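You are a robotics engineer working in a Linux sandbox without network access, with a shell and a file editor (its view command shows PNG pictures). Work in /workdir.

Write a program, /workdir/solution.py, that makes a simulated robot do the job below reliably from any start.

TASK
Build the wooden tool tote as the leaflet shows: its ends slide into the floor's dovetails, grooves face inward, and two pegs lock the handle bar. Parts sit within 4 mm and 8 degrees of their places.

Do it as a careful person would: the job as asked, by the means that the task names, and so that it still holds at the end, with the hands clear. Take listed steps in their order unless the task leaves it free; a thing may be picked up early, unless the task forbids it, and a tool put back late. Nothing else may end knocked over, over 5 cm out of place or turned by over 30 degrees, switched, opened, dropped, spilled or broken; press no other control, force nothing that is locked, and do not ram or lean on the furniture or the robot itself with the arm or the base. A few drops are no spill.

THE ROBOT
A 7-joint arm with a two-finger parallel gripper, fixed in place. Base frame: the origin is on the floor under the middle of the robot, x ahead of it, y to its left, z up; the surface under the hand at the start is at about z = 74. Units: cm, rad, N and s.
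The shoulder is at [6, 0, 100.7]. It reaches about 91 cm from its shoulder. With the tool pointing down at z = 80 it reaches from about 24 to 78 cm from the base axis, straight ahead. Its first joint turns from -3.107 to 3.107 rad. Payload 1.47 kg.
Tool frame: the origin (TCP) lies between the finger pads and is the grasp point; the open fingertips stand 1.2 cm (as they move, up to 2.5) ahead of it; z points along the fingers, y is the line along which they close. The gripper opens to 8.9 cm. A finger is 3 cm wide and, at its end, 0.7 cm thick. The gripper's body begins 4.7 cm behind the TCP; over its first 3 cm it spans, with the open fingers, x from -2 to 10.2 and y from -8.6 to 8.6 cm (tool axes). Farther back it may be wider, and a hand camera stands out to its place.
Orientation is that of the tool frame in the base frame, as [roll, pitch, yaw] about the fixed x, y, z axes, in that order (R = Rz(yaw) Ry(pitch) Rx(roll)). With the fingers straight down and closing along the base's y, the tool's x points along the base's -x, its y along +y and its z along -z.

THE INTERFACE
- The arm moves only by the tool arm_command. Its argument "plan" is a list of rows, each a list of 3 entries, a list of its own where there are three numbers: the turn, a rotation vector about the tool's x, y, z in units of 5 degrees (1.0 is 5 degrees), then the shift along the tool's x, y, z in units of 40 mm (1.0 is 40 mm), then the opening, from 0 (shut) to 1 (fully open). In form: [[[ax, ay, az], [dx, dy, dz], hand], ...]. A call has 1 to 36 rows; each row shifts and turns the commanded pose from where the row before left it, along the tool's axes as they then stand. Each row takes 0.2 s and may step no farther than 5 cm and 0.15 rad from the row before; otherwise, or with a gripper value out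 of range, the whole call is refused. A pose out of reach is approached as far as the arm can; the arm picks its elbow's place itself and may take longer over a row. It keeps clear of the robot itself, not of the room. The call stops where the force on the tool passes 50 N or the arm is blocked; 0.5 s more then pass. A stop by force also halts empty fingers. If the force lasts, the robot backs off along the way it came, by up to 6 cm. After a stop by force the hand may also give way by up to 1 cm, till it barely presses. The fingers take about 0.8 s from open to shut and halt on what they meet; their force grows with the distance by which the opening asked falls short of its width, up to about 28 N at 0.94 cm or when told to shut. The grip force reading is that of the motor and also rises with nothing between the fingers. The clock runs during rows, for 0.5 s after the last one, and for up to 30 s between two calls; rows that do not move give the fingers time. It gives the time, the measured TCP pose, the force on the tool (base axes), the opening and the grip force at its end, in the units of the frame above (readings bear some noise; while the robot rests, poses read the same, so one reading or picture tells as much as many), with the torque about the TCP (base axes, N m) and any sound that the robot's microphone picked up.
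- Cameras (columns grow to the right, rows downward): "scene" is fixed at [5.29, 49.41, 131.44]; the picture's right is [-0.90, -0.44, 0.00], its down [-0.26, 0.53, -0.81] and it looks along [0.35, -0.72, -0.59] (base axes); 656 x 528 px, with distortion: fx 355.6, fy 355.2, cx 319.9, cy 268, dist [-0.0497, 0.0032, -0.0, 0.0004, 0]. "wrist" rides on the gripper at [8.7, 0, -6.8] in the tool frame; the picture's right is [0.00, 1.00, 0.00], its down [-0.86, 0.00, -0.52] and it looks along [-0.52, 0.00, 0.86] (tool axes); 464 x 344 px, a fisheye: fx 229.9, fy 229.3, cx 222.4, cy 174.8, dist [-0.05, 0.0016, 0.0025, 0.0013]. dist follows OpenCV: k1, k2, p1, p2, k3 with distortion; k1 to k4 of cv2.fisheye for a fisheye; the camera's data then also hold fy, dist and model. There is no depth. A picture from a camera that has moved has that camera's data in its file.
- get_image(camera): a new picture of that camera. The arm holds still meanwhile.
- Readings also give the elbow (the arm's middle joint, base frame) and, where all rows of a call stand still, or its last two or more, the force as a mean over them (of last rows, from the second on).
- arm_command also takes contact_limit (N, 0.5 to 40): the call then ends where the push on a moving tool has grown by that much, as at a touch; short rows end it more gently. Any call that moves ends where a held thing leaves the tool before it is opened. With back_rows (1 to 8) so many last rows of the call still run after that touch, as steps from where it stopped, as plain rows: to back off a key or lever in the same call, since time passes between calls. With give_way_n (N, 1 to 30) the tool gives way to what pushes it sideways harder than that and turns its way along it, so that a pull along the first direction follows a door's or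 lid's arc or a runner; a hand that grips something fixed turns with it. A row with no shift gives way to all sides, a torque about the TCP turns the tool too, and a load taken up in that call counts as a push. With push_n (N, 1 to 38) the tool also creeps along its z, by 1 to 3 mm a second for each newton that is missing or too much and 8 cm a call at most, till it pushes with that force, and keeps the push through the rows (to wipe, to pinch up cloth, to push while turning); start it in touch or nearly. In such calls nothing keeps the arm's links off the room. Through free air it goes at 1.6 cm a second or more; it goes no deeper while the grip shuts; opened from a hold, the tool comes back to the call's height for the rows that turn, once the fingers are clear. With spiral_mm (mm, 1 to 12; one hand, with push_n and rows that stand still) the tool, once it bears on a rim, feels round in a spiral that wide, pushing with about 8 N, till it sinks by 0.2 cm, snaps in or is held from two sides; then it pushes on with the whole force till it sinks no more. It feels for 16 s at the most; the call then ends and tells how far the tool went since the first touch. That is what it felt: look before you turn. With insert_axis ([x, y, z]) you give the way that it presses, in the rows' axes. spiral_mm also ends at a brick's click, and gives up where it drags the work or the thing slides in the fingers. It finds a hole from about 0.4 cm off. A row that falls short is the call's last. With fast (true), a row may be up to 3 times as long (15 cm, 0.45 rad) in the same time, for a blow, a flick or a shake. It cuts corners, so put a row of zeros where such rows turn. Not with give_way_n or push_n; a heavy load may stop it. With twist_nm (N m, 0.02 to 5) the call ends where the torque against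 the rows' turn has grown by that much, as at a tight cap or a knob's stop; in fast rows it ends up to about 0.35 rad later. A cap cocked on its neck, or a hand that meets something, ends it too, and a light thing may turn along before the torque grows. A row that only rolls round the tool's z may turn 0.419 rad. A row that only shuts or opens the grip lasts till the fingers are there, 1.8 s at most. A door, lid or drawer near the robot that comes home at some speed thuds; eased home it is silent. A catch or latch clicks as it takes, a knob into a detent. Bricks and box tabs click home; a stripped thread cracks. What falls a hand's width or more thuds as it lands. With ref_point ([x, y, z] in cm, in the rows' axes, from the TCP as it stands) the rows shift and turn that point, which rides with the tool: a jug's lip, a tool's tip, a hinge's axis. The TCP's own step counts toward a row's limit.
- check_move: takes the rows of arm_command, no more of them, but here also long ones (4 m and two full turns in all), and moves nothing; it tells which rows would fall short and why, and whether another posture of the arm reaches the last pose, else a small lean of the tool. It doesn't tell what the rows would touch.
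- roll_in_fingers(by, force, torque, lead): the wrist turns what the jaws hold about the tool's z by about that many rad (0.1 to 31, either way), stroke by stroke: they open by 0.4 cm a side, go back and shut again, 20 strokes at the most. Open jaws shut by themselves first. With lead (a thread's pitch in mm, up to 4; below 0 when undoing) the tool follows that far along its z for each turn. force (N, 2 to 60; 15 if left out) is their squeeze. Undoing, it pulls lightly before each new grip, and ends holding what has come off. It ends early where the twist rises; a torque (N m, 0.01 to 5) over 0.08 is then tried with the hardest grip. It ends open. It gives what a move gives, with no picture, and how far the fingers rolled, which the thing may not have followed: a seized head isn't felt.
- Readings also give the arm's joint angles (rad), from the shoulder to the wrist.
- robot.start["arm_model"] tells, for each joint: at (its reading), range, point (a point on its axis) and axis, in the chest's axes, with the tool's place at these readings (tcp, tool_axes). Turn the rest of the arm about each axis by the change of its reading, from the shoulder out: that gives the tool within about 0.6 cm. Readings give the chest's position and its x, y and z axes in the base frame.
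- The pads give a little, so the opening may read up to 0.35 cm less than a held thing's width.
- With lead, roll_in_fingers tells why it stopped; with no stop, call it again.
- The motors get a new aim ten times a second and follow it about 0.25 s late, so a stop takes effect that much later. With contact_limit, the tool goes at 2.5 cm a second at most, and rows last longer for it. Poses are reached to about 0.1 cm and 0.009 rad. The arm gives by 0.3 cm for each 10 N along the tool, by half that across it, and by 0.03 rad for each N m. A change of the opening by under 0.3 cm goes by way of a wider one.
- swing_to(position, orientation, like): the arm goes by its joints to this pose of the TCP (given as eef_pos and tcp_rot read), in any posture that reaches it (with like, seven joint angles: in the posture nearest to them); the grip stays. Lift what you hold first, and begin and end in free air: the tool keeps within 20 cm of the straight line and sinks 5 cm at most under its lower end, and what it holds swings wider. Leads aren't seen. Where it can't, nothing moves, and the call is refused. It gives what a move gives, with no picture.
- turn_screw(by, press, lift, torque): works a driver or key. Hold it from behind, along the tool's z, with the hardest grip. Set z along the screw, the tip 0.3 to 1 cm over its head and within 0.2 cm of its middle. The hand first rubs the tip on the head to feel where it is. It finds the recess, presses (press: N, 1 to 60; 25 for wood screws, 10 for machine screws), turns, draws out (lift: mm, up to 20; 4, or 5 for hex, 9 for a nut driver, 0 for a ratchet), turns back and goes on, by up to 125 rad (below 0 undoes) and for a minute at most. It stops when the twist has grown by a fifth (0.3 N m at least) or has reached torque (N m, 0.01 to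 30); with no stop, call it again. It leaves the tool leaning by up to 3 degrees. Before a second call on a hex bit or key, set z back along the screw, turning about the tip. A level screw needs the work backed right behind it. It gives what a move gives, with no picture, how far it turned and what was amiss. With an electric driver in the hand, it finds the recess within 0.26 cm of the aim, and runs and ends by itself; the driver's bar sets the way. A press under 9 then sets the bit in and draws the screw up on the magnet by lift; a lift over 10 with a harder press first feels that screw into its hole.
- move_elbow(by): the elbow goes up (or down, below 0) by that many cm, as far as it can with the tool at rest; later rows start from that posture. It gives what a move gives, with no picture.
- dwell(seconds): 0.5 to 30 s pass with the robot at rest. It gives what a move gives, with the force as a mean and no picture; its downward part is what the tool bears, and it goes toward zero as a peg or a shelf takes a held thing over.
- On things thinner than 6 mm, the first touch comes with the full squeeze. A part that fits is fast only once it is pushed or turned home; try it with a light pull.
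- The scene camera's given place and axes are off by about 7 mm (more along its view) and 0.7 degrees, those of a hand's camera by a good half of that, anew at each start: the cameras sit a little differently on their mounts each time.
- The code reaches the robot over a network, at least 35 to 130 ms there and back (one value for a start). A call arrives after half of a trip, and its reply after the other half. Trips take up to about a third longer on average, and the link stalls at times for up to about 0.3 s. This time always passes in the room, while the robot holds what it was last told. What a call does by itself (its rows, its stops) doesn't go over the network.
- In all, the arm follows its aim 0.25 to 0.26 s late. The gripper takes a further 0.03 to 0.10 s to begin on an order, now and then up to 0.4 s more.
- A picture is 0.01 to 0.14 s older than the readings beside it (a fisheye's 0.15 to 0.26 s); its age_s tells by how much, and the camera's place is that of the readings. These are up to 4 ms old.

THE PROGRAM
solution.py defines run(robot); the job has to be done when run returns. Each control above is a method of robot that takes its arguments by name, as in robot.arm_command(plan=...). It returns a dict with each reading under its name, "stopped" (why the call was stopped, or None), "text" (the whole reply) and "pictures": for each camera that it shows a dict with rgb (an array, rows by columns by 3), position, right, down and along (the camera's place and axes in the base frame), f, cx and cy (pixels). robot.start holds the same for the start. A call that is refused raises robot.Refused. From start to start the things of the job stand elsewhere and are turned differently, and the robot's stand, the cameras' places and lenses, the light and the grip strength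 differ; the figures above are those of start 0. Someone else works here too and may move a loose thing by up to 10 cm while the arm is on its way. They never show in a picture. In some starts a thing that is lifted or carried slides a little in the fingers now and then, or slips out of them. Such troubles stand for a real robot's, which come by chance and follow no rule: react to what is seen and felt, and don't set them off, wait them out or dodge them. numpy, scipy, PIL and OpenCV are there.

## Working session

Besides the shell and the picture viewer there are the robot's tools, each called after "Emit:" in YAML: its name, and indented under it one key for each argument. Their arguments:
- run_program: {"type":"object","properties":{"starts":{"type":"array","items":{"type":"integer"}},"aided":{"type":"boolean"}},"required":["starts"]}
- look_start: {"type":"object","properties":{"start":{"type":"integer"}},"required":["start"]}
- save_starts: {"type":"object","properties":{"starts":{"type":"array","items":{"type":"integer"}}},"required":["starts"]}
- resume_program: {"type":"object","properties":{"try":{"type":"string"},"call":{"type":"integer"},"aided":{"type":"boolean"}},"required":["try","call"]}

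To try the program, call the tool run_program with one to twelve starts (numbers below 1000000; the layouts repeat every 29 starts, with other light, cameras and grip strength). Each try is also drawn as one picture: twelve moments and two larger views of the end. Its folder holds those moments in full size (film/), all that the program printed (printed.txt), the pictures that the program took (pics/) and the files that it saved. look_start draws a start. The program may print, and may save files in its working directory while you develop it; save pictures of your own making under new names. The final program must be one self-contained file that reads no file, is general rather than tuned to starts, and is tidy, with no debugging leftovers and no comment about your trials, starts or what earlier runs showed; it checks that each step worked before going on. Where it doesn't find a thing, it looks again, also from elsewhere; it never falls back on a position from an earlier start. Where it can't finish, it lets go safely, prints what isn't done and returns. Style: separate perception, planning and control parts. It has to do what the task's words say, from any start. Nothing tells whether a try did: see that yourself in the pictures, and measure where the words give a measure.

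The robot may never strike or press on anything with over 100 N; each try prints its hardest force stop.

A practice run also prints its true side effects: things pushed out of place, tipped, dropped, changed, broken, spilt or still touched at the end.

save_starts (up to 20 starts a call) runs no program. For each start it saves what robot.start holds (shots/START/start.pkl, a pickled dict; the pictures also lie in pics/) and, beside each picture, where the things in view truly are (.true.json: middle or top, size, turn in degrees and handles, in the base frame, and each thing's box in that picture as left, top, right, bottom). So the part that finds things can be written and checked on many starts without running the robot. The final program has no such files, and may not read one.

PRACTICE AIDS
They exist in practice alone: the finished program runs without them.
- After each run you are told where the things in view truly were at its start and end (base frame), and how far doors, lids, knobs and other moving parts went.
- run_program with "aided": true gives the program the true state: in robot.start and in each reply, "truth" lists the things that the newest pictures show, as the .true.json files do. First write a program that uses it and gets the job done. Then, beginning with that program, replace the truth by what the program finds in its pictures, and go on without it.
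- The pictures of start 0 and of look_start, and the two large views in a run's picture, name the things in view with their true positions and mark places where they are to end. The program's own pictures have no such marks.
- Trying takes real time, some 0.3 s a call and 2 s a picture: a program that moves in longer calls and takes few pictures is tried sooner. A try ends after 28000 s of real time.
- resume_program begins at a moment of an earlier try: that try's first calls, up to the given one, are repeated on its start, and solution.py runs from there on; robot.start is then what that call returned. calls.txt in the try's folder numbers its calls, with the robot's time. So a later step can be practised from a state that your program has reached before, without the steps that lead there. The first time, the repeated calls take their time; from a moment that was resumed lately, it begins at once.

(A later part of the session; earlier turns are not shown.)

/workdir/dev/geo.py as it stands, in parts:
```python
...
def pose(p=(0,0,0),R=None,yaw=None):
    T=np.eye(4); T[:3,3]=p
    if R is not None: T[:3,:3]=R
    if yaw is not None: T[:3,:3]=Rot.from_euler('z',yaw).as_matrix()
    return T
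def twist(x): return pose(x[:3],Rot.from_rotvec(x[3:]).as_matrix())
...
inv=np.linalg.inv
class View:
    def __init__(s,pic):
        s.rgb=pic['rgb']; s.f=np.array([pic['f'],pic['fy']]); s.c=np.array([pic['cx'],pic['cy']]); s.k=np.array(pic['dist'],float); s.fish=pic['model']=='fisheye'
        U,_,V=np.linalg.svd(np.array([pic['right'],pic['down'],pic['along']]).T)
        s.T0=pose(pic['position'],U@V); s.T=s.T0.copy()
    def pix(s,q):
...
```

View /workdir/dev/sheet.png

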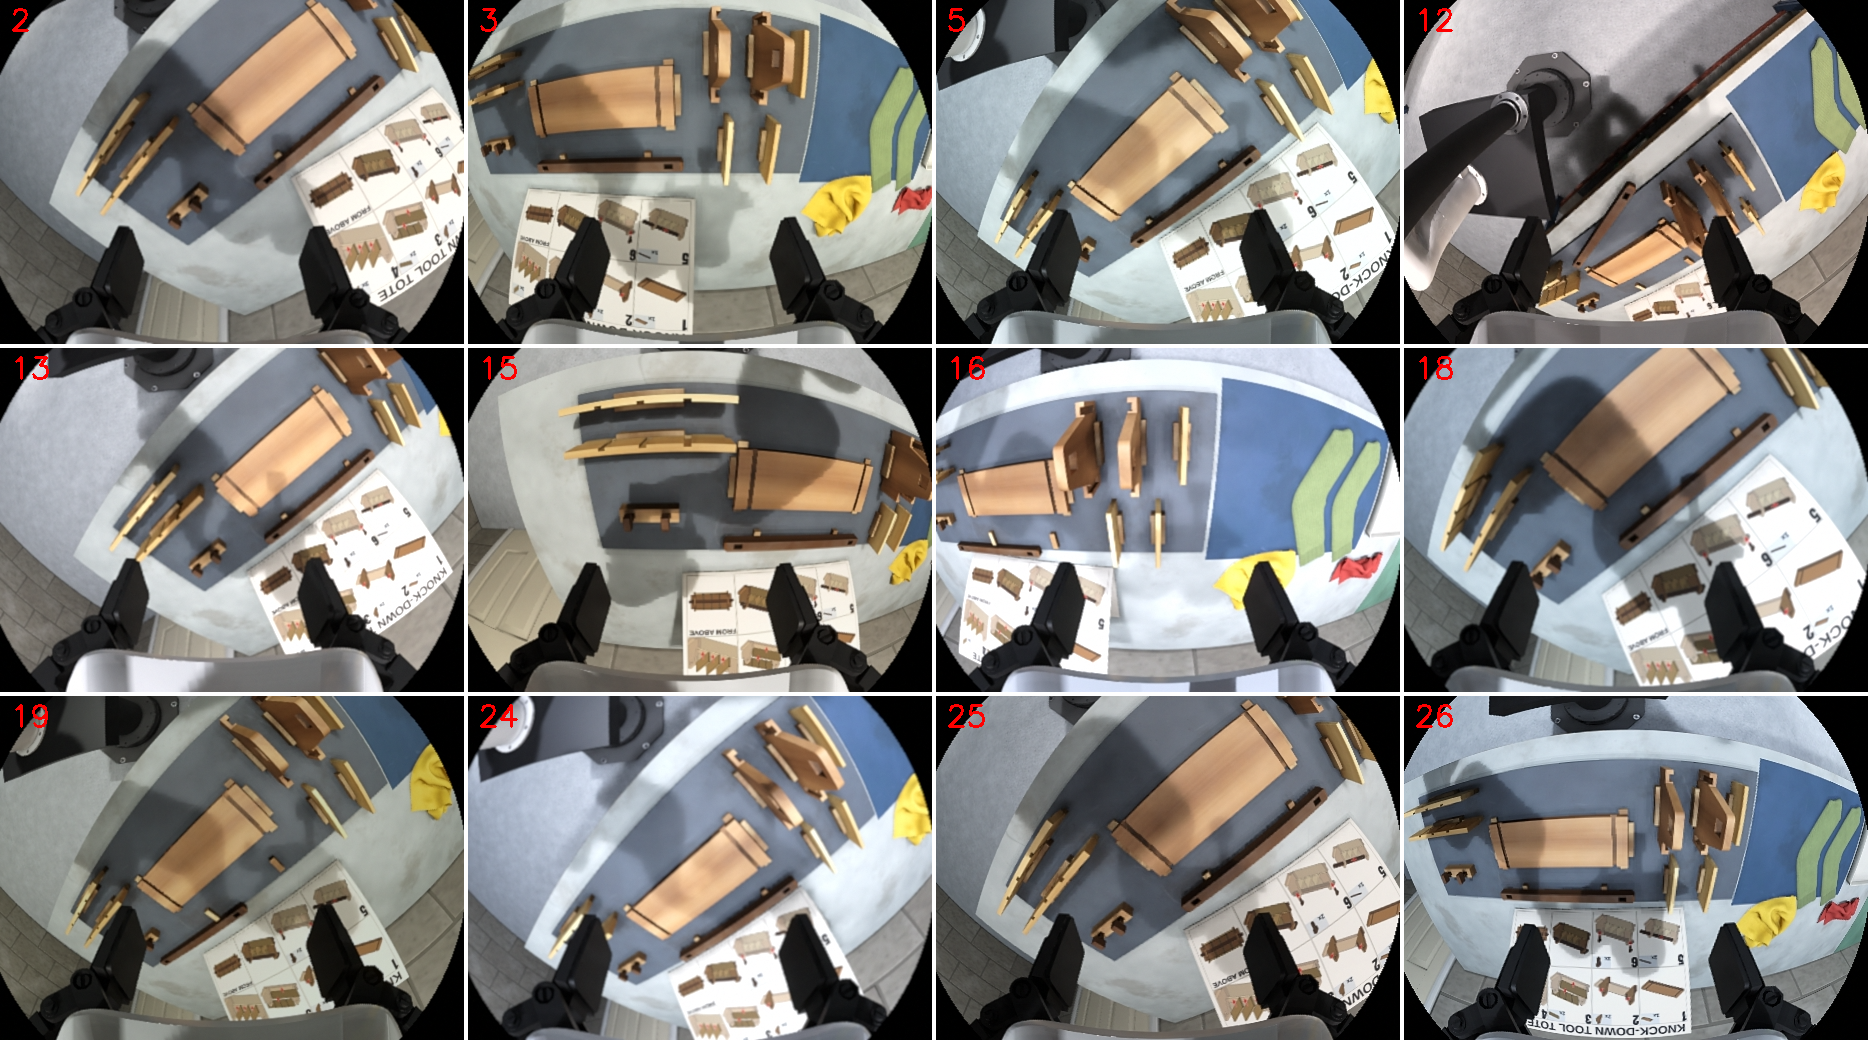

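```bash
cd /workdir/dev; python3 - <<'E'
from geo import *
np.set_printoptions(linewidth=200,suppress=True)
sh=pickle.load(open('/workdir/runs/008_start0/shots1.pkl','rb'))
Ms=[inv(pose(s['p'],s['R']))@View(s['pic']).T0 for s in sh]
A=np.array([np.r_[M[:3,3],Rot.from_matrix(M[:3,:3]@Ms[0][:3,:3].T).as_rotvec()*1000] for M in Ms])
print(A[::3].round(2)); print(A.mean(0).round(3),A.std(0).round(3))
print(Rot.from_matrix([M[:3,:3] for M in Ms]).mean().as_matrix().round(4))
E
```

```text
[[ 8.56 -0.06 -6.78  0.    0.    0.  ]
 [ 8.57 -0.09 -6.76 -0.15 -1.56  0.67]
 [ 8.59 -0.06 -6.78  1.18 -0.9  -0.12]
 [ 8.57  0.06 -6.75 -1.56 -0.53  1.1 ]
 [ 8.6  -0.07 -6.74 -0.13  0.19  0.13]
 [ 8.74 -0.04 -6.76 -1.01  0.19  0.18]
 [ 8.71 -0.07 -6.78 -0.34  0.37 -0.03]
 [ 8.57 -0.09 -6.77 -0.08 -0.03  1.17]
 [ 8.59  0.07 -6.74 -1.46 -1.69  1.1 ]
 [ 8.6  -0.06 -6.75 -0.96 -0.91  0.46]
 [ 8.74 -0.09 -6.76 -0.67 -0.11  0.06]
 [ 8.61 -0.09 -6.75 -1.04 -1.9  -0.28]]
[ 8.604 -0.042 -6.757 -0.39  -0.837  0.395] [0.058 0.068 0.019 0.795 0.794 0.458]
[[ 0.0002 -0.8558 -0.5173]
 [ 1.      0.0004 -0.0003]
 [ 0.0005 -0.5173  0.8558]]
```

```bash
cd /workdir/dev; python3 - <<'E'
from geo import *
np.set_printoptions(linewidth=200,suppress=True)
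sh=pickle.load(open('/workdir/runs/008_start0/shots1.pkl','rb'))
d,Tb,Ts=pickle.load(open('dims.pkl','rb'))
M0=pose([8.66,0,-6.76],np.array([[0,-.856,-.517],[1,0,0],[0,-.517,.856]]))
x=np.load('x0.npy')
for j,s in enumerate(sh):
    Tc=View(s['pic']).T0; t=(Tc@inv(M0))[:3,3]; tf=(Ts[j]@inv(twist(x[:6]))@inv(M0))[:3,3]
    g=s['pic']['rgb'][205:260,100:160].astype(float).max(2)
    print(j,s['p'],'cam-read',(t-s['p']).round(2),'fit-cam',(tf-t).round(2),'read-cmd',(s['p']-s['cp']).round(2),'cam-cmd',(t-s['cp']).round(2), 'dq',np.sign(np.array(s['q'])-sh[j-1]['q']).astype(int))
E
```

```text
0 [ 44.56   0.2  100.12] cam-read [-0.1   0.06  0.02] fit-cam [0.01 0.   0.06] read-cmd [ 0.06  0.2  -0.08] cam-cmd [-0.04  0.26 -0.06] dq [ 1 -1  1  1 -1  1 -1]
1 [ 44.25  19.96 100.21] cam-read [-0.06  0.1   0.01] fit-cam [-0.   -0.06  0.08] read-cmd [-0.25 -0.04  0.01] cam-cmd [-0.31  0.06  0.02] dq [ 1  1  1 -1  1 -1  1]
2 [ 44.47 -22.03 100.3 ] cam-read [-0.08  0.11  0.01] fit-cam [ 0.05 -0.05  0.03] read-cmd [-0.03 -0.03  0.1 ] cam-cmd [-0.11  0.08  0.11] dq [-1  1 -1 -1 -1  0 -1]
3 [ 41.65 -11.62  80.18] cam-read [-0.09  0.09  0.01] fit-cam [-0.01  0.01 -0.01] read-cmd [ 0.15 -0.02 -0.02] cam-cmd [ 0.06  0.07 -0.01] dq [ 1  1  1  1  1 -1  1]
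4 [ 47.54 -11.5   80.09] cam-read [-0.07  0.06  0.  ] fit-cam [-0.01  0.03 -0.01] read-cmd [ 0.04  0.1  -0.11] cam-cmd [-0.03  0.16 -0.11] dq [ 1  1  1 -1  1  1 -1]
5 [ 40.81 -11.65  80.21] cam-read [-0.08  0.11  0.01] fit-cam [ 0.02 -0.01  0.04] read-cmd [ 0.31 -0.05  0.01] cam-cmd [0.23 0.06 0.02] dq [ 1 -1 -1  1  1 -1 -1]
6 [47.36 11.61 80.08] cam-read [-0.08  0.07  0.02] fit-cam [-0.01  0.   -0.04] read-cmd [-0.14  0.01 -0.12] cam-cmd [-0.22  0.08 -0.1 ] dq [-1  1  1 -1 -1  1  1]
7 [41.54 11.56 80.18] cam-read [-0.07  0.08 -0.01] fit-cam [-0.    0.    0.02] read-cmd [ 0.04 -0.04 -0.02] cam-cmd [-0.03  0.04 -0.03] dq [-1 -1  1  1  1 -1 -1]
8 [44.63 -7.93 80.38] cam-read [-0.07  0.09 -0.02] fit-cam [ 0.02  0.01 -0.  ] read-cmd [0.13 0.07 0.18] cam-cmd [0.06 0.16 0.16] dq [-1  1 -1 -1 -1  1  1]
9 [44.35  8.16 80.28] cam-read [-0.06  0.09 -0.01] fit-cam [-0.    0.04 -0.01] read-cmd [-0.15  0.16  0.08] cam-cmd [-0.21  0.25  0.07] dq [ 1  1  1  1 -1 -1  1]
10 [ 36.19 -27.04  86.28] cam-read [-0.08  0.08 -0.04] fit-cam [-0.05 -0.04  0.01] read-cmd [-0.31 -0.04  0.08] cam-cmd [-0.39  0.04  0.04] dq [-1 -1 -1 -1  1  1 -1]
11 [ 34.37 -27.08  87.15] cam-read [-0.08  0.11 -0.03] fit-cam [ 0.   -0.05  0.  ] read-cmd [-0.13 -0.08 -0.05] cam-cmd [-0.21  0.03 -0.08] dq [ 1 -1 -1  1  1 -1 -1]
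12 [ 43.33 -27.13  80.19] cam-read [-0.06  0.07  0.  ] fit-cam [0.   0.05 0.  ] read-cmd [-0.17 -0.13 -0.01] cam-cmd [-0.23 -0.06 -0.01] dq [-1  1  1 -1 -1  1  1]
13 [ 44.27 -17.16  80.91] cam-read [-0.08  0.11  0.02] fit-cam [ 0.01  0.   -0.02] read-cmd [-0.23 -0.16 -0.29] cam-cmd [-0.31 -0.05 -0.27] dq [ 1 -1  1  1  1 -1  1]
14 [ 35.54 -36.04  87.11] cam-read [-0.09  0.07 -0.03] fit-cam [-0.02  0.05 -0.02] read-cmd [ 0.04 -0.04 -0.09] cam-cmd [-0.05  0.03 -0.12] dq [-1 -1 -1  1  1 -1  1]
15 [ 35.4  -16.97  87.16] cam-read [-0.04  0.09 -0.  ] fit-cam [ 0.01 -0.   -0.02] read-cmd [-0.1   0.03 -0.04] cam-cmd [-0.14  0.12 -0.04] dq [ 1 -1 -1  1 -1 -1 -1]
16 [ 50.31 -28.13  84.18] cam-read [-0.08  0.1  -0.01] fit-cam [ 0.04 -0.02 -0.  ] read-cmd [-0.19 -0.13 -0.02] cam-cmd [-0.27 -0.03 -0.03] dq [-1  1  1 -1  1 -1  1]
17 [ 50.37 -25.01  83.16] cam-read [-0.1   0.1  -0.01] fit-cam [0.01 0.01 0.03] read-cmd [-0.13 -0.01 -0.04] cam-cmd [-0.23  0.09 -0.05] dq [ 1  1  1 -1 -1  1 -1]
18 [ 50.46 -18.94  80.22] cam-read [-0.06  0.06 -0.01] fit-cam [0.01 0.04 0.01] read-cmd [-0.04  0.06  0.02] cam-cmd [-0.1   0.12  0.01] dq [ 1 -1 -1  1 -1 -1  1]
19 [ 45.6  -28.03  79.23] cam-read [-0.1   0.08  0.01] fit-cam [ 0.04  0.01 -0.  ] read-cmd [ 0.1  -0.03  0.03] cam-cmd [-0.    0.05  0.04] dq [-1  1 -1 -1  1  1  1]
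20 [37.44 23.35 94.32] cam-read [-0.07  0.09 -0.03] fit-cam [-0.03 -0.01  0.02] read-cmd [-0.06 -0.05  0.12] cam-cmd [-0.13  0.04  0.09] dq [ 1 -1  1  1  1 -1  1]
21 [41.45 23.37 93.18] cam-read [-0.08  0.1   0.  ] fit-cam [-0.02 -0.01 -0.01] read-cmd [-0.05 -0.03 -0.02] cam-cmd [-0.13  0.07 -0.02] dq [-1  1 -1 -1  1  1 -1]
22 [46.23 23.25 85.3 ] cam-read [-0.07  0.09 -0.01] fit-cam [-0.04 -0.01 -0.01] read-cmd [-0.27 -0.15  0.1 ] cam-cmd [-0.34 -0.06  0.09] dq [-1  1 -1 -1 -1  1 -1]
23 [37.4  13.81 83.34] cam-read [-0.07  0.09  0.04] fit-cam [-0.   -0.01 -0.02] read-cmd [-0.1  -0.19  0.14] cam-cmd [-0.17 -0.1   0.18] dq [-1 -1 -1  1  1 -1  1]
24 [37.43 13.84 90.34] cam-read [-0.07  0.07  0.02] fit-cam [-0.01 -0.02  0.01] read-cmd [-0.07 -0.16  0.14] cam-cmd [-0.14 -0.09  0.16] dq [-1 -1 -1 -1  1  1 -1]
25 [37.44 19.78 93.25] cam-read [-0.08  0.12 -0.01] fit-cam [-0.04  0.    0.01] read-cmd [-0.06 -0.22  0.05] cam-cmd [-0.14 -0.1   0.04] dq [-1  1  1 -1 -1  1  1]
26 [37.56 25.84 93.29] cam-read [-0.08  0.1  -0.02] fit-cam [-0.01 -0.03  0.04] read-cmd [ 0.06 -0.16  0.09] cam-cmd [-0.02 -0.06  0.07] dq [ 1  1 -1 -1 -1 -1 -1]
27 [44.49 23.24 84.17] cam-read [-0.06  0.06  0.01] fit-cam [-0.04  0.01 -0.01] read-cmd [-0.01 -0.16 -0.03] cam-cmd [-0.07 -0.1  -0.02] dq [-1  1 -1 -1  1  1  1]
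28 [47.4  19.99 85.43] cam-read [-0.11  0.08 -0.  ] fit-cam [-0.02 -0.02  0.  ] read-cmd [-0.1  -0.01  0.23] cam-cmd [-0.21  0.07  0.23] dq [-1 -1  1  1 -1 -1  1]
29 [37.65 13.95 80.24] cam-read [-0.06  0.09  0.01] fit-cam [-0.02 -0.03 -0.01] read-cmd [ 0.15 -0.05  0.04] cam-cmd [0.09 0.04 0.05] dq [-1 -1 -1  1  1  1  1]
30 [37.46 32.55 87.29] cam-read [-0.08  0.07 -0.04] fit-cam [ 0.03 -0.06  0.04] read-cmd [-0.04 -0.45  0.09] cam-cmd [-0.12 -0.38  0.05] dq [ 1  1  1 -1 -1  1 -1]
31 [37.5  20.86 92.26] cam-read [-0.08  0.11  0.01] fit-cam [-0.02  0.03 -0.01] read-cmd [ 0.   -0.14  0.06] cam-cmd [-0.08 -0.03  0.07] dq [-1 -1 -1  1  1 -1  1]
32 [52.66 25.88 85.42] cam-read [-0.06  0.08 -0.  ] fit-cam [-0.06 -0.01 -0.04] read-cmd [ 0.16 -0.12  0.22] cam-cmd [ 0.1  -0.04  0.22] dq [-1  1 -1 -1  1 -1 -1]
33 [56.37 12.72 83.19] cam-read [-0.06  0.09 -0.  ] fit-cam [-0.01 -0.   -0.  ] read-cmd [ 0.07 -0.28 -0.01] cam-cmd [ 0.01 -0.19 -0.01] dq [-1 -1 -1  1  1 -1 -1]
34 [ 56.09 -13.09  83.4 ] cam-read [-0.07  0.06  0.01] fit-cam [ 0.02 -0.01  0.01] read-cmd [-0.21 -0.09  0.2 ] cam-cmd [-0.28 -0.03  0.21] dq [-1 -1 -1  1  1  1 -1]
35 [ 56.24 -13.14  82.27] cam-read [-0.09  0.09  0.02] fit-cam [ 0.02  0.06 -0.04] read-cmd [-0.06 -0.14  0.07] cam-cmd [-0.15 -0.05  0.09] dq [ 1  1 -1  1  1 -1  1]
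```

```bash
mkdir -p /workdir/src; cd /workdir/src; cat > 0_geometry.py <<'E'
"""Builds the knock-down tool tote: ends, sides, dividers, handle bar, pegs.

Lengths are in cm and poses are 4x4 matrices. The kit frame lies on top of the board under the
middle of the tote's floor: x runs along the floor, y towards the leaflet, z up.
"""
import itertools

import cv2
import numpy as np
from scipy import ndimage
from scipy.spatial import ConvexHull, cKDTree
from scipy.spatial.transform import Rotation


class Trouble(Exception):
    """A step did not work."""


# ======================================================================================
# Geometry
# ======================================================================================

def pose(position=(0, 0, 0), axes=None):
    T = np.eye(4)
    T[:3, 3] = position
    if axes is not None:
        T[:3, :3] = axes
    return T


def shift(x=0.0, y=0.0, z=0.0):
    return pose((x, y, z))


def turn(axis, degrees):
    return pose(axes=Rotation.from_euler(axis, degrees, degrees=True).as_matrix())


def from_vector(v):
    """The pose with shift v[:3] and rotation vector v[3:]."""
    return pose(v[:3], Rotation.from_rotvec(v[3:]).as_matrix())


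def to_vector(T):
    return np.r_[T[:3, 3], Rotation.from_matrix(T[:3, :3]).as_rotvec()]


def inverse(T):
    return pose(-T[:3, :3].T @ T[:3, 3], T[:3, :3].T)


def apply(T, points):
    return np.asarray(points, float) @ T[:3, :3].T + T[:3, 3]


def between(A, B, share):
    """The pose that lies the given share of the way from A to B."""
    return A @ from_vector(share * to_vector(inverse(A) @ B))


def at_height(T, z):
    return shift(z=z - T[2, 3]) @ T


def heading(T):
    """The direction of a pose's x axis about the vertical, in degrees."""
    return np.degrees(np.arctan2(T[1, 0], T[0, 0]))


def unit(v):
    return v / (np.linalg.norm(v, axis=-1, keepdims=True) + 1e-12)


def box(x0, x1, y0, y1, z0, z1):
    return np.array(list(itertools.product((x0, x1), (y0, y1), (z0, z1))), float)


def prism(axis, low, high, outline):
    return np.array([np.insert(np.array(p, float), axis, t) for t in (low, high) for p in outline])


def mirrored(solids, axis):
    """The solids together with their mirror images."""
    return solids + [s * np.where(np.arange(3) == axis, -1, 1) for s in solids]


class Solid:
    """A union of convex pieces, each given by its corners."""

    def __init__(self, pieces):
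        self.pieces = pieces
        self.hulls = [ConvexHull(p) for p in pieces]
        self.planes = [h.equations[np.unique(h.equations.round(5) + 0.0, axis=0, return_index=True)[1]]
                       for h in self.hulls]
        self.corners = np.vstack(pieces)
        self.low, self.high = self.corners.min(0), self.corners.max(0)
        self.size = self.high - self.low
        self.middle = (self.low + self.high) / 2
        self.bounds = np.c_[np.r_[np.eye(3), -np.eye(3)], np.r_[-self.high, self.low]]

    def distance(self, points):
        """About how far the points lie outside the solid; negative inside."""
        return np.min([(points @ E[:, :3].T + E[:, 3]).max(-1) for E in self.planes], axis=0)

    def hides(self, points, eye, grow=-0.015):
        """Which of the points cannot be seen from the eye."""
        hidden = np.zeros(len(points), bool)
        near = np.flatnonzero(self._crosses(self.bounds, points, eye, max(grow, 0)))
        if len(near):
            hidden[near] = np.any([self._crosses(E, points[near], eye, grow) for E in self.planes], axis=0)
        return hidden

    @staticmethod
    def _crosses(planes, points, eye, grow):
        a = planes[:, :3] @ points.T + (planes[:, 3:] - grow)
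        b = (planes[:, :3] @ eye + planes[:, 3] - grow)[:, None]
        t = a / np.where(np.abs(a - b) < 1e-12, 1e-12, a - b)
        enter = np.where(a > 0, np.where(b > 0, 2, t), 0).max(0)
        leave = np.where((a <= 0) & (b > 0), t, 1).min(0)
        return enter < leave


class Shape(Solid):
    """A solid with points along its outer edges, to be matched with pictures."""

    def __init__(self, pieces, gap=0.25):
        super().__init__(pieces)
        points, steps = [], []
        for corners, hull in zip(pieces, self.hulls):
            for i, k in itertools.product(range(len(hull.simplices)), range(3)):
                j = hull.neighbors[i, k]
                a, b = corners[np.delete(hull.simplices[i], k)]
                length = np.linalg.norm(b - a)
                if j > i and hull.equations[i, :3] @ hull.equations[j, :3] < 0.9 and length > 0.3:
                    n = max(1, round(length / gap))
                    points.append(a + np.outer((np.arange(n) + 0.5) / n, b - a))
                    steps.append(np.tile((b - a) / n, (n, 1)))
        points, steps = np.vstack(points), np.vstack(steps)
        across = unit(np.cross(steps, (0.31, 0.53, 0.79)))
        other = np.cross(unit(steps), across)
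        angles = np.arange(24)[:, None, None] * np.pi / 12
        ring = points + 0.02 * (np.cos(angles) * across + np.sin(angles) * other)
        outer = (self.distance(ring) <= 1e-9).mean(0) < 0.43
        self.points, self.steps = points[outer], steps[outer]


E
cat > 1_kit.py <<'E'
# ======================================================================================
# The kit and the hand
# ======================================================================================

TABLE_Z = 74.0
BOARD_THICKNESS = 1.2
FLOOR_TOP = 1.8
SLOT_X = 11.5          # the dovetail slots, from the middle of the floor
TAIL_HEIGHT = 0.9
SHOULDER_Z = 6.6       # on an end: where its grooves open
GROOVE_Y = 5.61        # on an end: the middle of its grooves
GROOVE_FOOT_Z = 2.0
WINDOW_Z = (10.8, 13.1)
NOTCH_Z = 2.75         # on a side: where its tenons begin
DIVIDER_X = (-5.5, 0.0, 5.5)
PEG_HOLE_X = 12.8
PEG_SHANK = 3.3


def end_shape():
    """Upright on its tail, with the grooves towards -x."""
    def half(z):
        return 4.8 - 2.42 * (z - SHOULDER_Z) / (14.5 - SHOULDER_Z)

    def slab(z0, z1, y0=None):
        left = [-half(z) if y0 is None else y0 for z in (z0, z1)]
        return prism(0, -0.6, 0.6, [(left[0], z0), (half(z0), z0), (half(z1), z1), (left[1], z1)])

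    tail = np.vstack([box(-0.45, 0.45, -4.55, 4.55, 0, 0), box(-0.3, 0.3, -4.9, 4.9, TAIL_HEIGHT, TAIL_HEIGHT)])
    return Shape([tail, box(-0.6, 0.6, -6.9, 6.9, TAIL_HEIGHT, GROOVE_FOOT_Z),
                  box(-0.6, 0.6, -5.04, 5.04, GROOVE_FOOT_Z, SHOULDER_Z),
                  slab(SHOULDER_Z, WINDOW_Z[0]), slab(WINDOW_Z[1], 14.5)]
                 + mirrored([box(-0.6, 0.6, 6.18, 6.9, GROOVE_FOOT_Z, SHOULDER_Z),
                             box(0.0, 0.6, 5.04, 6.18, GROOVE_FOOT_Z, SHOULDER_Z),
                             slab(*WINDOW_Z, y0=1.075)], 1))


def side_shape():
    """Upright along x, with the grooves towards +y."""
    return Shape([box(-10.85, 10.85, -0.5, 0.1, 0, 7.2)]
                 + mirrored([box(10.85, 11.45, -0.5, 0.5, NOTCH_Z, 7.2), box(0.47, 5.03, 0.1, 0.5, 0, 7.2),
                             box(5.97, 10.85, 0.1, 0.5, 0, 7.2)], 0))


def bar_shape():
    """Along x about its middle, with the peg holes along z."""
    tip = np.vstack([box(13.6, 15.0, -1, 1, -1, 1), box(15.3, 15.3, -0.7, 0.7, -0.7, 0.7)])
    return Shape([box(-12, 12, -1, 1, -1, 1)] + mirrored([tip] + mirrored([box(12, 13.6, 0.57, 1, -1, 1)], 1), 0))


def floor_shape():
    middle = prism(1, -5, 5, [(-10.92, 0.87), (10.92, 0.87), (11.12, FLOOR_TOP), (-11.12, FLOOR_TOP)])
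    lip = prism(1, -5, 5, [(12.08, 0.87), (14, 0.87), (14, FLOOR_TOP), (11.88, FLOOR_TOP)])
    return Shape([box(-14, 14, -5, 5, 0, 0.87), middle] + mirrored([lip], 0))


END, SIDE, BAR, FLOOR = end_shape(), side_shape(), bar_shape(), floor_shape()
DIVIDER = Shape([box(-0.4, 0.4, -5.45, 5.45, 0, 5.67)])
PEG = Shape([box(-0.58, 0.58, -0.41, 0.41, 0, PEG_SHANK), box(-0.58, 0.58, -1.18, 1.18, PEG_SHANK, 4.97)])

# Where the board's racks hold the parts.
RACKS = {
    "first end": (END, shift(-20, -7)),
    "second end": (END, shift(-26.8, -7) @ turn("z", 180)),
    "first side": (SIDE, shift(27, -6.3) @ turn("z", 180)),
    "second side": (SIDE, shift(27, -12.5)),
    "first divider": (DIVIDER, shift(-22.5, 8.5)),
    "second divider": (DIVIDER, shift(-30, 8.5)),
    "third divider": (DIVIDER, shift(-33.5, -7)),
    "handle bar": (BAR, shift(0, 11.8, 2.2)),
    "first peg": (PEG, shift(25, 6, 0.4)),
    "second peg": (PEG, shift(31, 6, 0.4)),
}


def fittings_shape():
    """The stops, rests and rails that are fixed to the board."""
    rails = {END: mirrored([box(0.68, 1.46, -3.5, 3.5, 0, 2.4)], 0),
             SIDE: mirrored([box(-4.5, 4.5, 0.58, 1.36, 0, 2.2)], 1),
             DIVIDER: mirrored([box(0.48, 1.26, -3, 3, 0, 1.8)], 0)}
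    stops = mirrored([box(12.4, 14, 5.08, 6.06, 0, 0.7)], 1) + [box(14.08, 15.05, -3.5, 3.5, 0, 0.7)]
    return Shape(mirrored(stops + [box(8.4, 9.6, 10, 13.6, 0, 1.2)], 0) + [box(23, 33, 4.8, 7.2, 0, 2.4)]
                 + [apply(T, rail) for shape, T in RACKS.values() for rail in rails.get(shape, [])])


FITTINGS = fittings_shape()
BOARD = Shape([box(-39, 39, -15, 15, -BOARD_THICKNESS, 0)], gap=0.5)

FULL_OPENING = 8.92
CAMERA_MOUNT = pose((8.66, 0, -6.76), Rotation.from_euler("zy", (90, -31.15), degrees=True).as_matrix())


def fingertip_lead(opening):
    """How far the fingertips stand ahead of the TCP."""
    return -2.98 + np.sqrt(5.5 ** 2 - (opening / 2 - 0.9) ** 2)


def hand_solid(opening):
    """Fingers, links and body in the tool frame."""
    y, tip = opening / 2, fingertip_lead(opening)
    blade = prism(0, -1.55, 1.55, [(y, tip), (y + 0.7, tip), (y + 1.1, tip - 4), (y, tip - 4)])
    knuckle = prism(0, -1.3, 1.3, [(y + 0.3, tip - 4), (y + 1.6, tip - 3.7), (y + 3.3, tip - 5.7),
                                   (y + 3.1, tip - 6.8), (y + 0.3, tip - 5.2)])
    links = prism(0, -1.3, 1.3, [(y + 0.4, tip - 4.6), (y + 3.3, tip - 6.1), (4.3, -9.4), (1.4, -7.8)])
    body = np.vstack([box(-2, 2, -3.6, 3.6, -4.7, -4.7), box(-3.2, 3.2, -4.6, 4.6, -9, -9),
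                      box(-3.8, 3.8, -4.2, 4.2, -24, -24)])
    return Solid(mirrored([blade, knuckle, links], 1) + [body])


E
cat > 2_perception.py <<'E'
# ======================================================================================
# Perception
# ======================================================================================

class Frame:
    """A pose given in a parent frame, and the shape that stands there, if any."""

    def __init__(self, T, parent=None, shape=None, name=""):
        self.T, self.parent, self.shape, self.name = T, parent, shape, name

    def chain(self):
        return (self.parent.chain() if self.parent else []) + [self]

    def world(self):
        return self.parent.world() @ self.T if self.parent else self.T

    def attach(self, parent):
        self.T, self.parent = inverse(parent.world()) @ self.world(), parent


def camera_pose(picture):
    U, _, V = np.linalg.svd(np.array([picture["right"], picture["down"], picture["along"]]).T)
    return pose(picture["position"], U @ V)


class View:
    """One picture, with the frame of its camera and the hand as it then stood."""

    def __init__(self, picture, camera, tool, opening):
        self.camera, self.tool, self.hand = camera, tool, hand_solid(opening)
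        self.focal = np.array([picture["f"], picture["fy"]])
        self.centre = np.array([picture["cx"], picture["cy"]])
        self.dist = np.array(picture["dist"], float)
        self.fisheye = picture["model"] == "fisheye"
        self.rgb = picture["rgb"].astype(np.float32)
        self.tone = 16 * np.sqrt(self.rgb + 4)
        self.size = np.array(self.rgb.shape[1::-1])
        self.woodness = self._woodness()

    def _woodness(self):
        """From 0 for grey, blue or green to 1 for the colours of wood."""
        red, green, blue = cv2.split(np.log(cv2.GaussianBlur(self.rgb, (0, 0), 0.8) + 6))
        warm, rosy = red - blue, red - green
        grey = (np.abs(warm) < 0.3) & (green > 3.6) & (green < 5.4)
        warm, rosy = warm - np.median(warm[grey]), rosy - np.median(rosy[grey])
        return np.clip((warm - 0.12) / 0.15, 0, 1) * np.clip(rosy / 0.06, 0, 1)

    def pixels(self, q):
        """Projects points given in the camera's frame."""
        k, r = self.dist, np.hypot(q[..., 0], q[..., 1]) + 1e-9
        if self.fisheye:
            t = np.minimum(np.arctan2(r, q[..., 2]), 1.5)
            bent = t * np.polyval([k[3], k[2], k[1], k[0], 1], t * t)
            return q[..., :2] * (bent / r)[..., None] * self.focal + self.centre
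        z = np.maximum(q[..., 2], 0.5 * r)
        x, y = q[..., 0] / z, q[..., 1] / z
        r2 = x * x + y * y
        gain = np.polyval([k[4], k[1], k[0], 1], r2)
        return np.stack([x * gain + 2 * k[2] * x * y + k[3] * (r2 + 2 * x * x),
                         y * gain + 2 * k[3] * x * y + k[2] * (r2 + 2 * y * y)], -1) * self.focal + self.centre

    def project(self, points):
        return self.pixels(apply(inverse(self.camera.world()), points))

    def covers(self, uv):
        inside = np.all((uv > 4) & (uv < self.size - 5), axis=-1)
        return inside & (np.linalg.norm(uv - self.centre, axis=-1) < 0.95 * self.focal[0]) if self.fisheye else inside

    def sample(self, image, uv):
        """The image at pixel positions, given as an array of rows, columns and 2."""
        return cv2.remap(image, uv.astype(np.float32), None, cv2.INTER_CUBIC, borderMode=cv2.BORDER_REPLICATE)

    def nearest(self, image, uv):
        at = np.clip(np.rint(uv).astype(int), 0, self.size - 1)
        return image[at[..., 1], at[..., 0]]


class Edges:
    """The edge points of one body that a view should show, and where it does show them."""

    def __init__(self, view, body, index):
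        self.view, self.body = view, body
        self.points = body.shape.points[index]
        T = body.world()
        self.uv = view.project(apply(T, self.points))
        step = view.project(apply(T, self.points + body.shape.steps[index])) - self.uv
        self.along = unit(step)
        self.normal = self.along[:, ::-1] * (1, -1)
        self.weight = np.minimum(np.linalg.norm(step, axis=1) / 5, 1)
        self.seen = self.uv
        self.found = np.zeros(len(index), bool)

    def search(self, reach):
        """Finds the strongest step in colour across each edge, within so many pixels."""
        s = np.arange(-reach - 1, reach + 1.01, 0.5)
        line = self.uv[:, None] + s[:, None] * self.normal[:, None]
        profile = sum(self.view.sample(self.view.tone, line + o * self.along[:, None]) for o in (-1.3, 0, 1.3)) / 3
        change = profile[:, 2:] - profile[:, :-2]
        grey = change.mean(2, keepdims=True)
        g = np.linalg.norm(grey + 2 * (change - grey), axis=2)
        peaks = g[:, 1:-1] * (g[:, 1:-1] >= np.maximum(g[:, 2:], g[:, :-2]))
        i = (np.sqrt(peaks) * np.exp(-0.5 * (s[2:-2] / reach) ** 2)).argmax(1)
        rows = np.arange(len(g))
        a, b, c = g[rows, i], g[rows, i + 1], g[rows, i + 2]
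        offset = s[i + 2] + np.clip(0.25 * (a - c) / np.minimum(a - 2 * b + c, -1e-6), -0.5, 0.5)
        self.seen = self.uv + offset[:, None] * self.normal
        self.found = peaks[rows, i] > 5
        self.strength = np.minimum(peaks[rows, i] / 15, 1)

    def misses(self):
        return ((self.view.project(apply(self.body.world(), self.points)) - self.seen) * self.normal).sum(1)

    def slopes(self, frame):
        """How the misses change with a small motion of the frame, in its own axes."""
        sign = (frame in self.body.chain()) - (frame in self.view.camera.chain())
        if not sign:
            return None
        F = frame.world()
        p = apply(self.body.world(), self.points)
        ahead = self.view.project(p[None] + 1e-3 * F[:3, :3].T[:, None]) - self.view.project(p)
        g = 1e3 * (ahead * self.normal).sum(2).T
        return sign * np.c_[g, np.cross(apply(inverse(F), p), g)]


class World:
    """What is known of the board, the parts and the cameras, and the means to match it with pictures."""

    def __init__(self):
        self.kit = Frame(shift(z=TABLE_Z + BOARD_THICKNESS))
        self.tool = Frame(pose())
        self.wrist_camera = Frame(CAMERA_MOUNT, self.tool)
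        self.scene_camera = None
        self.board = Frame(pose(), self.kit, BOARD, "board")
        self.fittings = Frame(pose(), self.kit, FITTINGS, "fittings")
        self.floor = Frame(pose(), self.kit, FLOOR, "floor")
        self.parts = {name: Frame(T, self.kit, shape, name) for name, (shape, T) in RACKS.items()}
        self.missing = set()

    def bodies(self):
        return [b for b in (self.board, self.fittings, self.floor, *self.parts.values()) if b not in self.missing]

    def view(self, picture, tool, opening):
        if picture["model"] != "fisheye":
            self.scene_camera = self.scene_camera or Frame(camera_pose(picture))
            return View(picture, self.scene_camera, tool, opening)
        finer_axes = camera_pose(picture)[:3, :3] @ CAMERA_MOUNT[:3, :3].T
        return View(picture, self.wrist_camera, pose(tool[:3, 3], finer_axes), opening)

    def in_sight(self, view, points, blockers):
        """Which points, given in the base frame, the view shows."""
        self.tool.T = view.tool
        eye = view.camera.world()[:3, 3]
        index = np.flatnonzero(view.covers(view.project(points)))
        for solid, T, grow in [(view.hand, view.tool, 0.12)] + [(b.shape, b.world(), -0.015) for b in blockers]:
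            back = inverse(T)
            index = index[~solid.hides(apply(back, points[index]), apply(back, eye), grow)]
        return index

    def edges(self, view, bodies, reach):
        """Looks for the bodies' edges near where they should be."""
        self.tool.T = view.tool
        result = []
        for body in bodies:
            index = self.in_sight(view, apply(body.world(), body.shape.points), self.bodies())
            if len(index):
                result.append(Edges(view, body, index))
                result[-1].search(reach)
        if result and reach <= 3:
            self._mute_crowded(result)
        return result

    @staticmethod
    def _mute_crowded(edges):
        """Edges that run side by side within a few pixels blur into one."""
        uv, normal = np.vstack([e.uv for e in edges]), np.vstack([e.normal for e in edges])
        i, j = cKDTree(uv).query_pairs(4.0, output_type="ndarray").T
        apart = np.abs(((uv[i] - uv[j]) * normal[i]).sum(1))
        close = (apart > 0.4) & (apart < 2.5) & (np.abs((normal[i] * normal[j]).sum(1)) > 0.9)
        scale = np.ones(len(uv))
        scale[np.r_[i[close], j[close]]] = 0.1
        for e, part in zip(edges, np.split(scale, np.cumsum([len(e.uv) for e in edges])[:-1])):
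            e.weight = e.weight * part

    def fit(self, views, free, bodies=None, reaches=(6, 3, 2), expected=None):
        """Moves the free frames till the bodies' edges lie on those in the views.

        free gives each frame's uncertainty about its expected pose: three shifts and three turns in
        its own axes. Returns, for each body in sight, the share of its edges that the views confirm.
        """
        frames = list(free)
        prior = [(expected or {}).get(f, f.T) for f in frames]
        stiffness = 1 / np.concatenate([free[f] for f in frames]) ** 2
        for reach in reaches:
            matches = [e for view in views for e in self.edges(view, bodies or self.bodies(), reach)]
            rows = [self._equations(e, frames) for e in matches]
            if not rows:
                return {}
            J, miss, weight = (np.concatenate(column) for column in zip(*rows))
            away = np.concatenate([to_vector(inverse(T) @ f.T) for T, f in zip(prior, frames)])
            step = np.zeros(len(away))
            for softness in np.geomspace(reach / 2, reach / 5, 8):
                w = weight / (1 + ((miss + J @ step) / softness) ** 2) / 0.6 ** 2
                step = -np.linalg.solve((J.T * w) @ J + np.diag(stiffness), (J.T * w) @ miss + stiffness * away)
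            for f, change in zip(frames, step.reshape(-1, 6)):
                f.T = f.T @ from_vector(change)
        return self._support(matches)

    def _equations(self, edges, frames):
        self.tool.T = edges.view.tool
        slopes = [edges.slopes(f) for f in frames]
        J = np.hstack([np.zeros((len(edges.uv), 6)) if s is None else s for s in slopes])
        return J, edges.misses(), edges.weight * edges.found * edges.strength

    def _support(self, matches):
        totals = {}
        for e in matches:
            self.tool.T = e.view.tool
            good = e.found & (np.abs(e.misses()) < 1.0)
            totals[e.body] = totals.get(e.body, 0) + np.array([e.weight @ good, e.weight.sum()])
        return {body: good / (total + 2) for body, (good, total) in totals.items()}

    def guess_kit(self, views):
        """The board's pose that best explains where the views show wood, and how well it does."""
        grid = np.stack(np.meshgrid(np.arange(-38, 39, 1.0), np.arange(-14, 15, 1.0), np.arange(0.5, 14, 1.2)), -1)
        grid = grid.reshape(-1, 3)
        wooden = [b for b in self.bodies() if b is not self.board and b.shape is not BAR]
        distance = np.min([b.shape.distance(apply(inverse(b.T), grid)) for b in wooden], axis=0)
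        wood, bare = grid[distance < 0.05][::3], grid[(distance > 1.5) & (grid[:, 2] < 1)][::3]
        z = self.kit.T[2, 3]

        def scores(xy, angle):
            total = 0
            for view in views:
                for points, sign in ((wood, 1), (bare, -1)):
                    uv = view.project(apply(shift(z=z) @ turn("z", angle), points) + np.c_[xy, 0 * xy[:, 0]][:, None])
                    total = total + sign * ((view.nearest(view.woodness, uv) - 0.3) * view.covers(uv)).mean(1)
            return total

        def best(centre, span, step, angles):
            offsets = np.arange(-span, span + 1e-6, step)
            xy = centre + np.array(list(itertools.product(offsets, offsets)))
            table = np.array([scores(xy, a) for a in angles])
            a, i = np.unravel_index(table.argmax(), table.shape)
            return table[a, i], xy[i], angles[a]

        seeds = [best(centre, 6, 3, np.arange(0, 360, 9)) for centre in self._wood_patches(views, z + FLOOR_TOP)]
        if not seeds:
            return 0.0, self.kit.T
        score, xy, angle = max(seeds, key=lambda seed: seed[0])
        score, xy, angle = best(xy, 3, 1, angle + np.arange(-8, 9, 2))
        score, xy, angle = best(xy, 1, 0.25, angle + np.arange(-2, 2.1, 0.5))
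        return score / len(views), shift(*xy, z) @ turn("z", angle)

    @staticmethod
    def _wood_patches(views, z):
        """The middles of the largest wooden patches on a level plane within the arm's reach."""
        axis = np.arange(-90.0, 91.0)
        plane = np.stack([*np.meshgrid(axis, axis, indexing="ij"), np.full((len(axis),) * 2, z)], -1)
        maps = [v.nearest(v.woodness, uv) * v.covers(uv) for v in views for uv in [v.project(plane)]]
        amount = ndimage.gaussian_filter(np.max(maps, axis=0), 5)
        peaks = np.argwhere((amount == ndimage.maximum_filter(amount, 11)) & (amount > 0.25))
        return [axis[p] for p in sorted(peaks, key=lambda p: -amount[tuple(p)])[:8]]


E
cd /workdir/dev; cat > lib.py <<'E'
import glob,pickle,time,json
exec(''.join(open(f).read() for f in sorted(glob.glob('/workdir/src/[0-9]*.py'))))
from geo import sheet
np.set_printoptions(linewidth=200,suppress=True,precision=3)
def tool_of(d): return pose(d['eef_pos'],Rotation.from_euler('xyz',d['tcp_rot']).as_matrix())
def overlay(w,view,sc=2,bodies=None,label='',hand=False,crop=None):
    im=cv2.resize(view.rgb[...,::-1].astype(np.uint8),None,fx=sc,fy=sc,interpolation=cv2.INTER_CUBIC)
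    for e in w.edges(view,bodies or w.bodies(),2):
        good=e.found&(abs(e.misses())<1)
        for p,g in zip(e.uv,good):
            cv2.circle(im,tuple(int(round(c)) for c in (p+.5)*sc-.5),1 if sc>1.6 else 0,(0,255,0) if g else (0,0,255),-1)
    if hand:
        s=Shape(view.hand.pieces)
        for p in view.project(apply(view.tool,s.points)): cv2.circle(im,tuple(int(round(c)) for c in (p+.5)*sc-.5),0,(255,255,0),-1)
    if crop: im=im[int(crop[2]*sc):int(crop[3]*sc),int(crop[0]*sc):int(crop[1]*sc)].copy()
    cv2.putText(im,label,(10,25),0,.7,(255,0,255),2)
    return im
def truth_kit(s):
    for t in json.load(open(f'/workdir/shots/{s}/pics/000_scene.true.json'))['things']:
        if t['name']=='tote end' and t['yaw']<0:
            T=shift(*t['centre'][:2],75.2)@turn('z',t['yaw']); return T@shift(20,7)
E
cat > t_coarse.py <<'E'
from lib import *
for s in range(29):
    d=pickle.load(open(f'../shots/{s}/start.pkl','rb')); w=World()
    v=w.view(d['pictures']['scene'],tool_of(d),d['width']); t0=time.time()
    sc,T=w.guess_kit([v]); print(s,round(sc,2),to_vector(inverse(truth_kit(s))@T)[[0,1,5]],round(time.time()-t0,1))
E
python3 t_coarse.py
```

```text
0 0.49 [30.25  -8.75  -3.019] 0.5
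1 0.92 [-0.943 -0.247 -0.009] 0.6
2 0.92 [ 0.188  0.884 -0.   ] 0.8
3 0.87 [ 0.    0.25 -0.  ] 0.6
4 0.92 [ 0.435 -0.777 -0.   ] 0.8
5 0.92 [ 0.365  0.354 -0.017] 0.8
6 0.85 [-1.5    0.75   0.009] 0.6
7 0.9 [ 0.365 -0.353 -0.   ] 0.5
8 0.87 [0.25  0.5   0.009] 0.6
9 0.93 [ 0.082 -0.424 -0.009] 0.8
10 0.92 [-0.519  0.389  0.009] 0.7
11 0.92 [ 0.683 -0.176 -0.   ] 0.6
12 0.91 [-0.024 -0.53  -0.017] 0.7
13 0.92 [ 0.365  0.354 -0.009] 0.8
14 0.92 [ 0.259 -0.601  0.017] 0.8
15 0.83 [-0.25   0.5    0.026] 0.6
16 0.46 [30.75  -8.    -3.028] 0.5
17 0.91 [ 0.153  1.061 -0.   ] 0.8
18 0.41 [29.533 -9.722  3.133] 0.6
19 0.97 [ 0.718  0.    -0.017] 0.7
20 0.93 [0.648 0.283 0.009] 0.5
21 0.94 [-0.272 -0.424 -0.   ] 0.5
22 0.92 [-0.166 -0.884 -0.017] 0.7
23 0.92 [ 0.011 -0.707 -0.   ] 0.7
24 0.91 [-0.413 -1.131 -0.009] 0.6
25 0.88 [-0.767  0.283 -0.009] 0.8
26 0.48 [33.25  -8.5   -3.011] 0.5
27 0.89 [ 0.188  0.531 -0.017] 0.5
28 0.9 [ 0.011  0.    -0.009] 0.5
```

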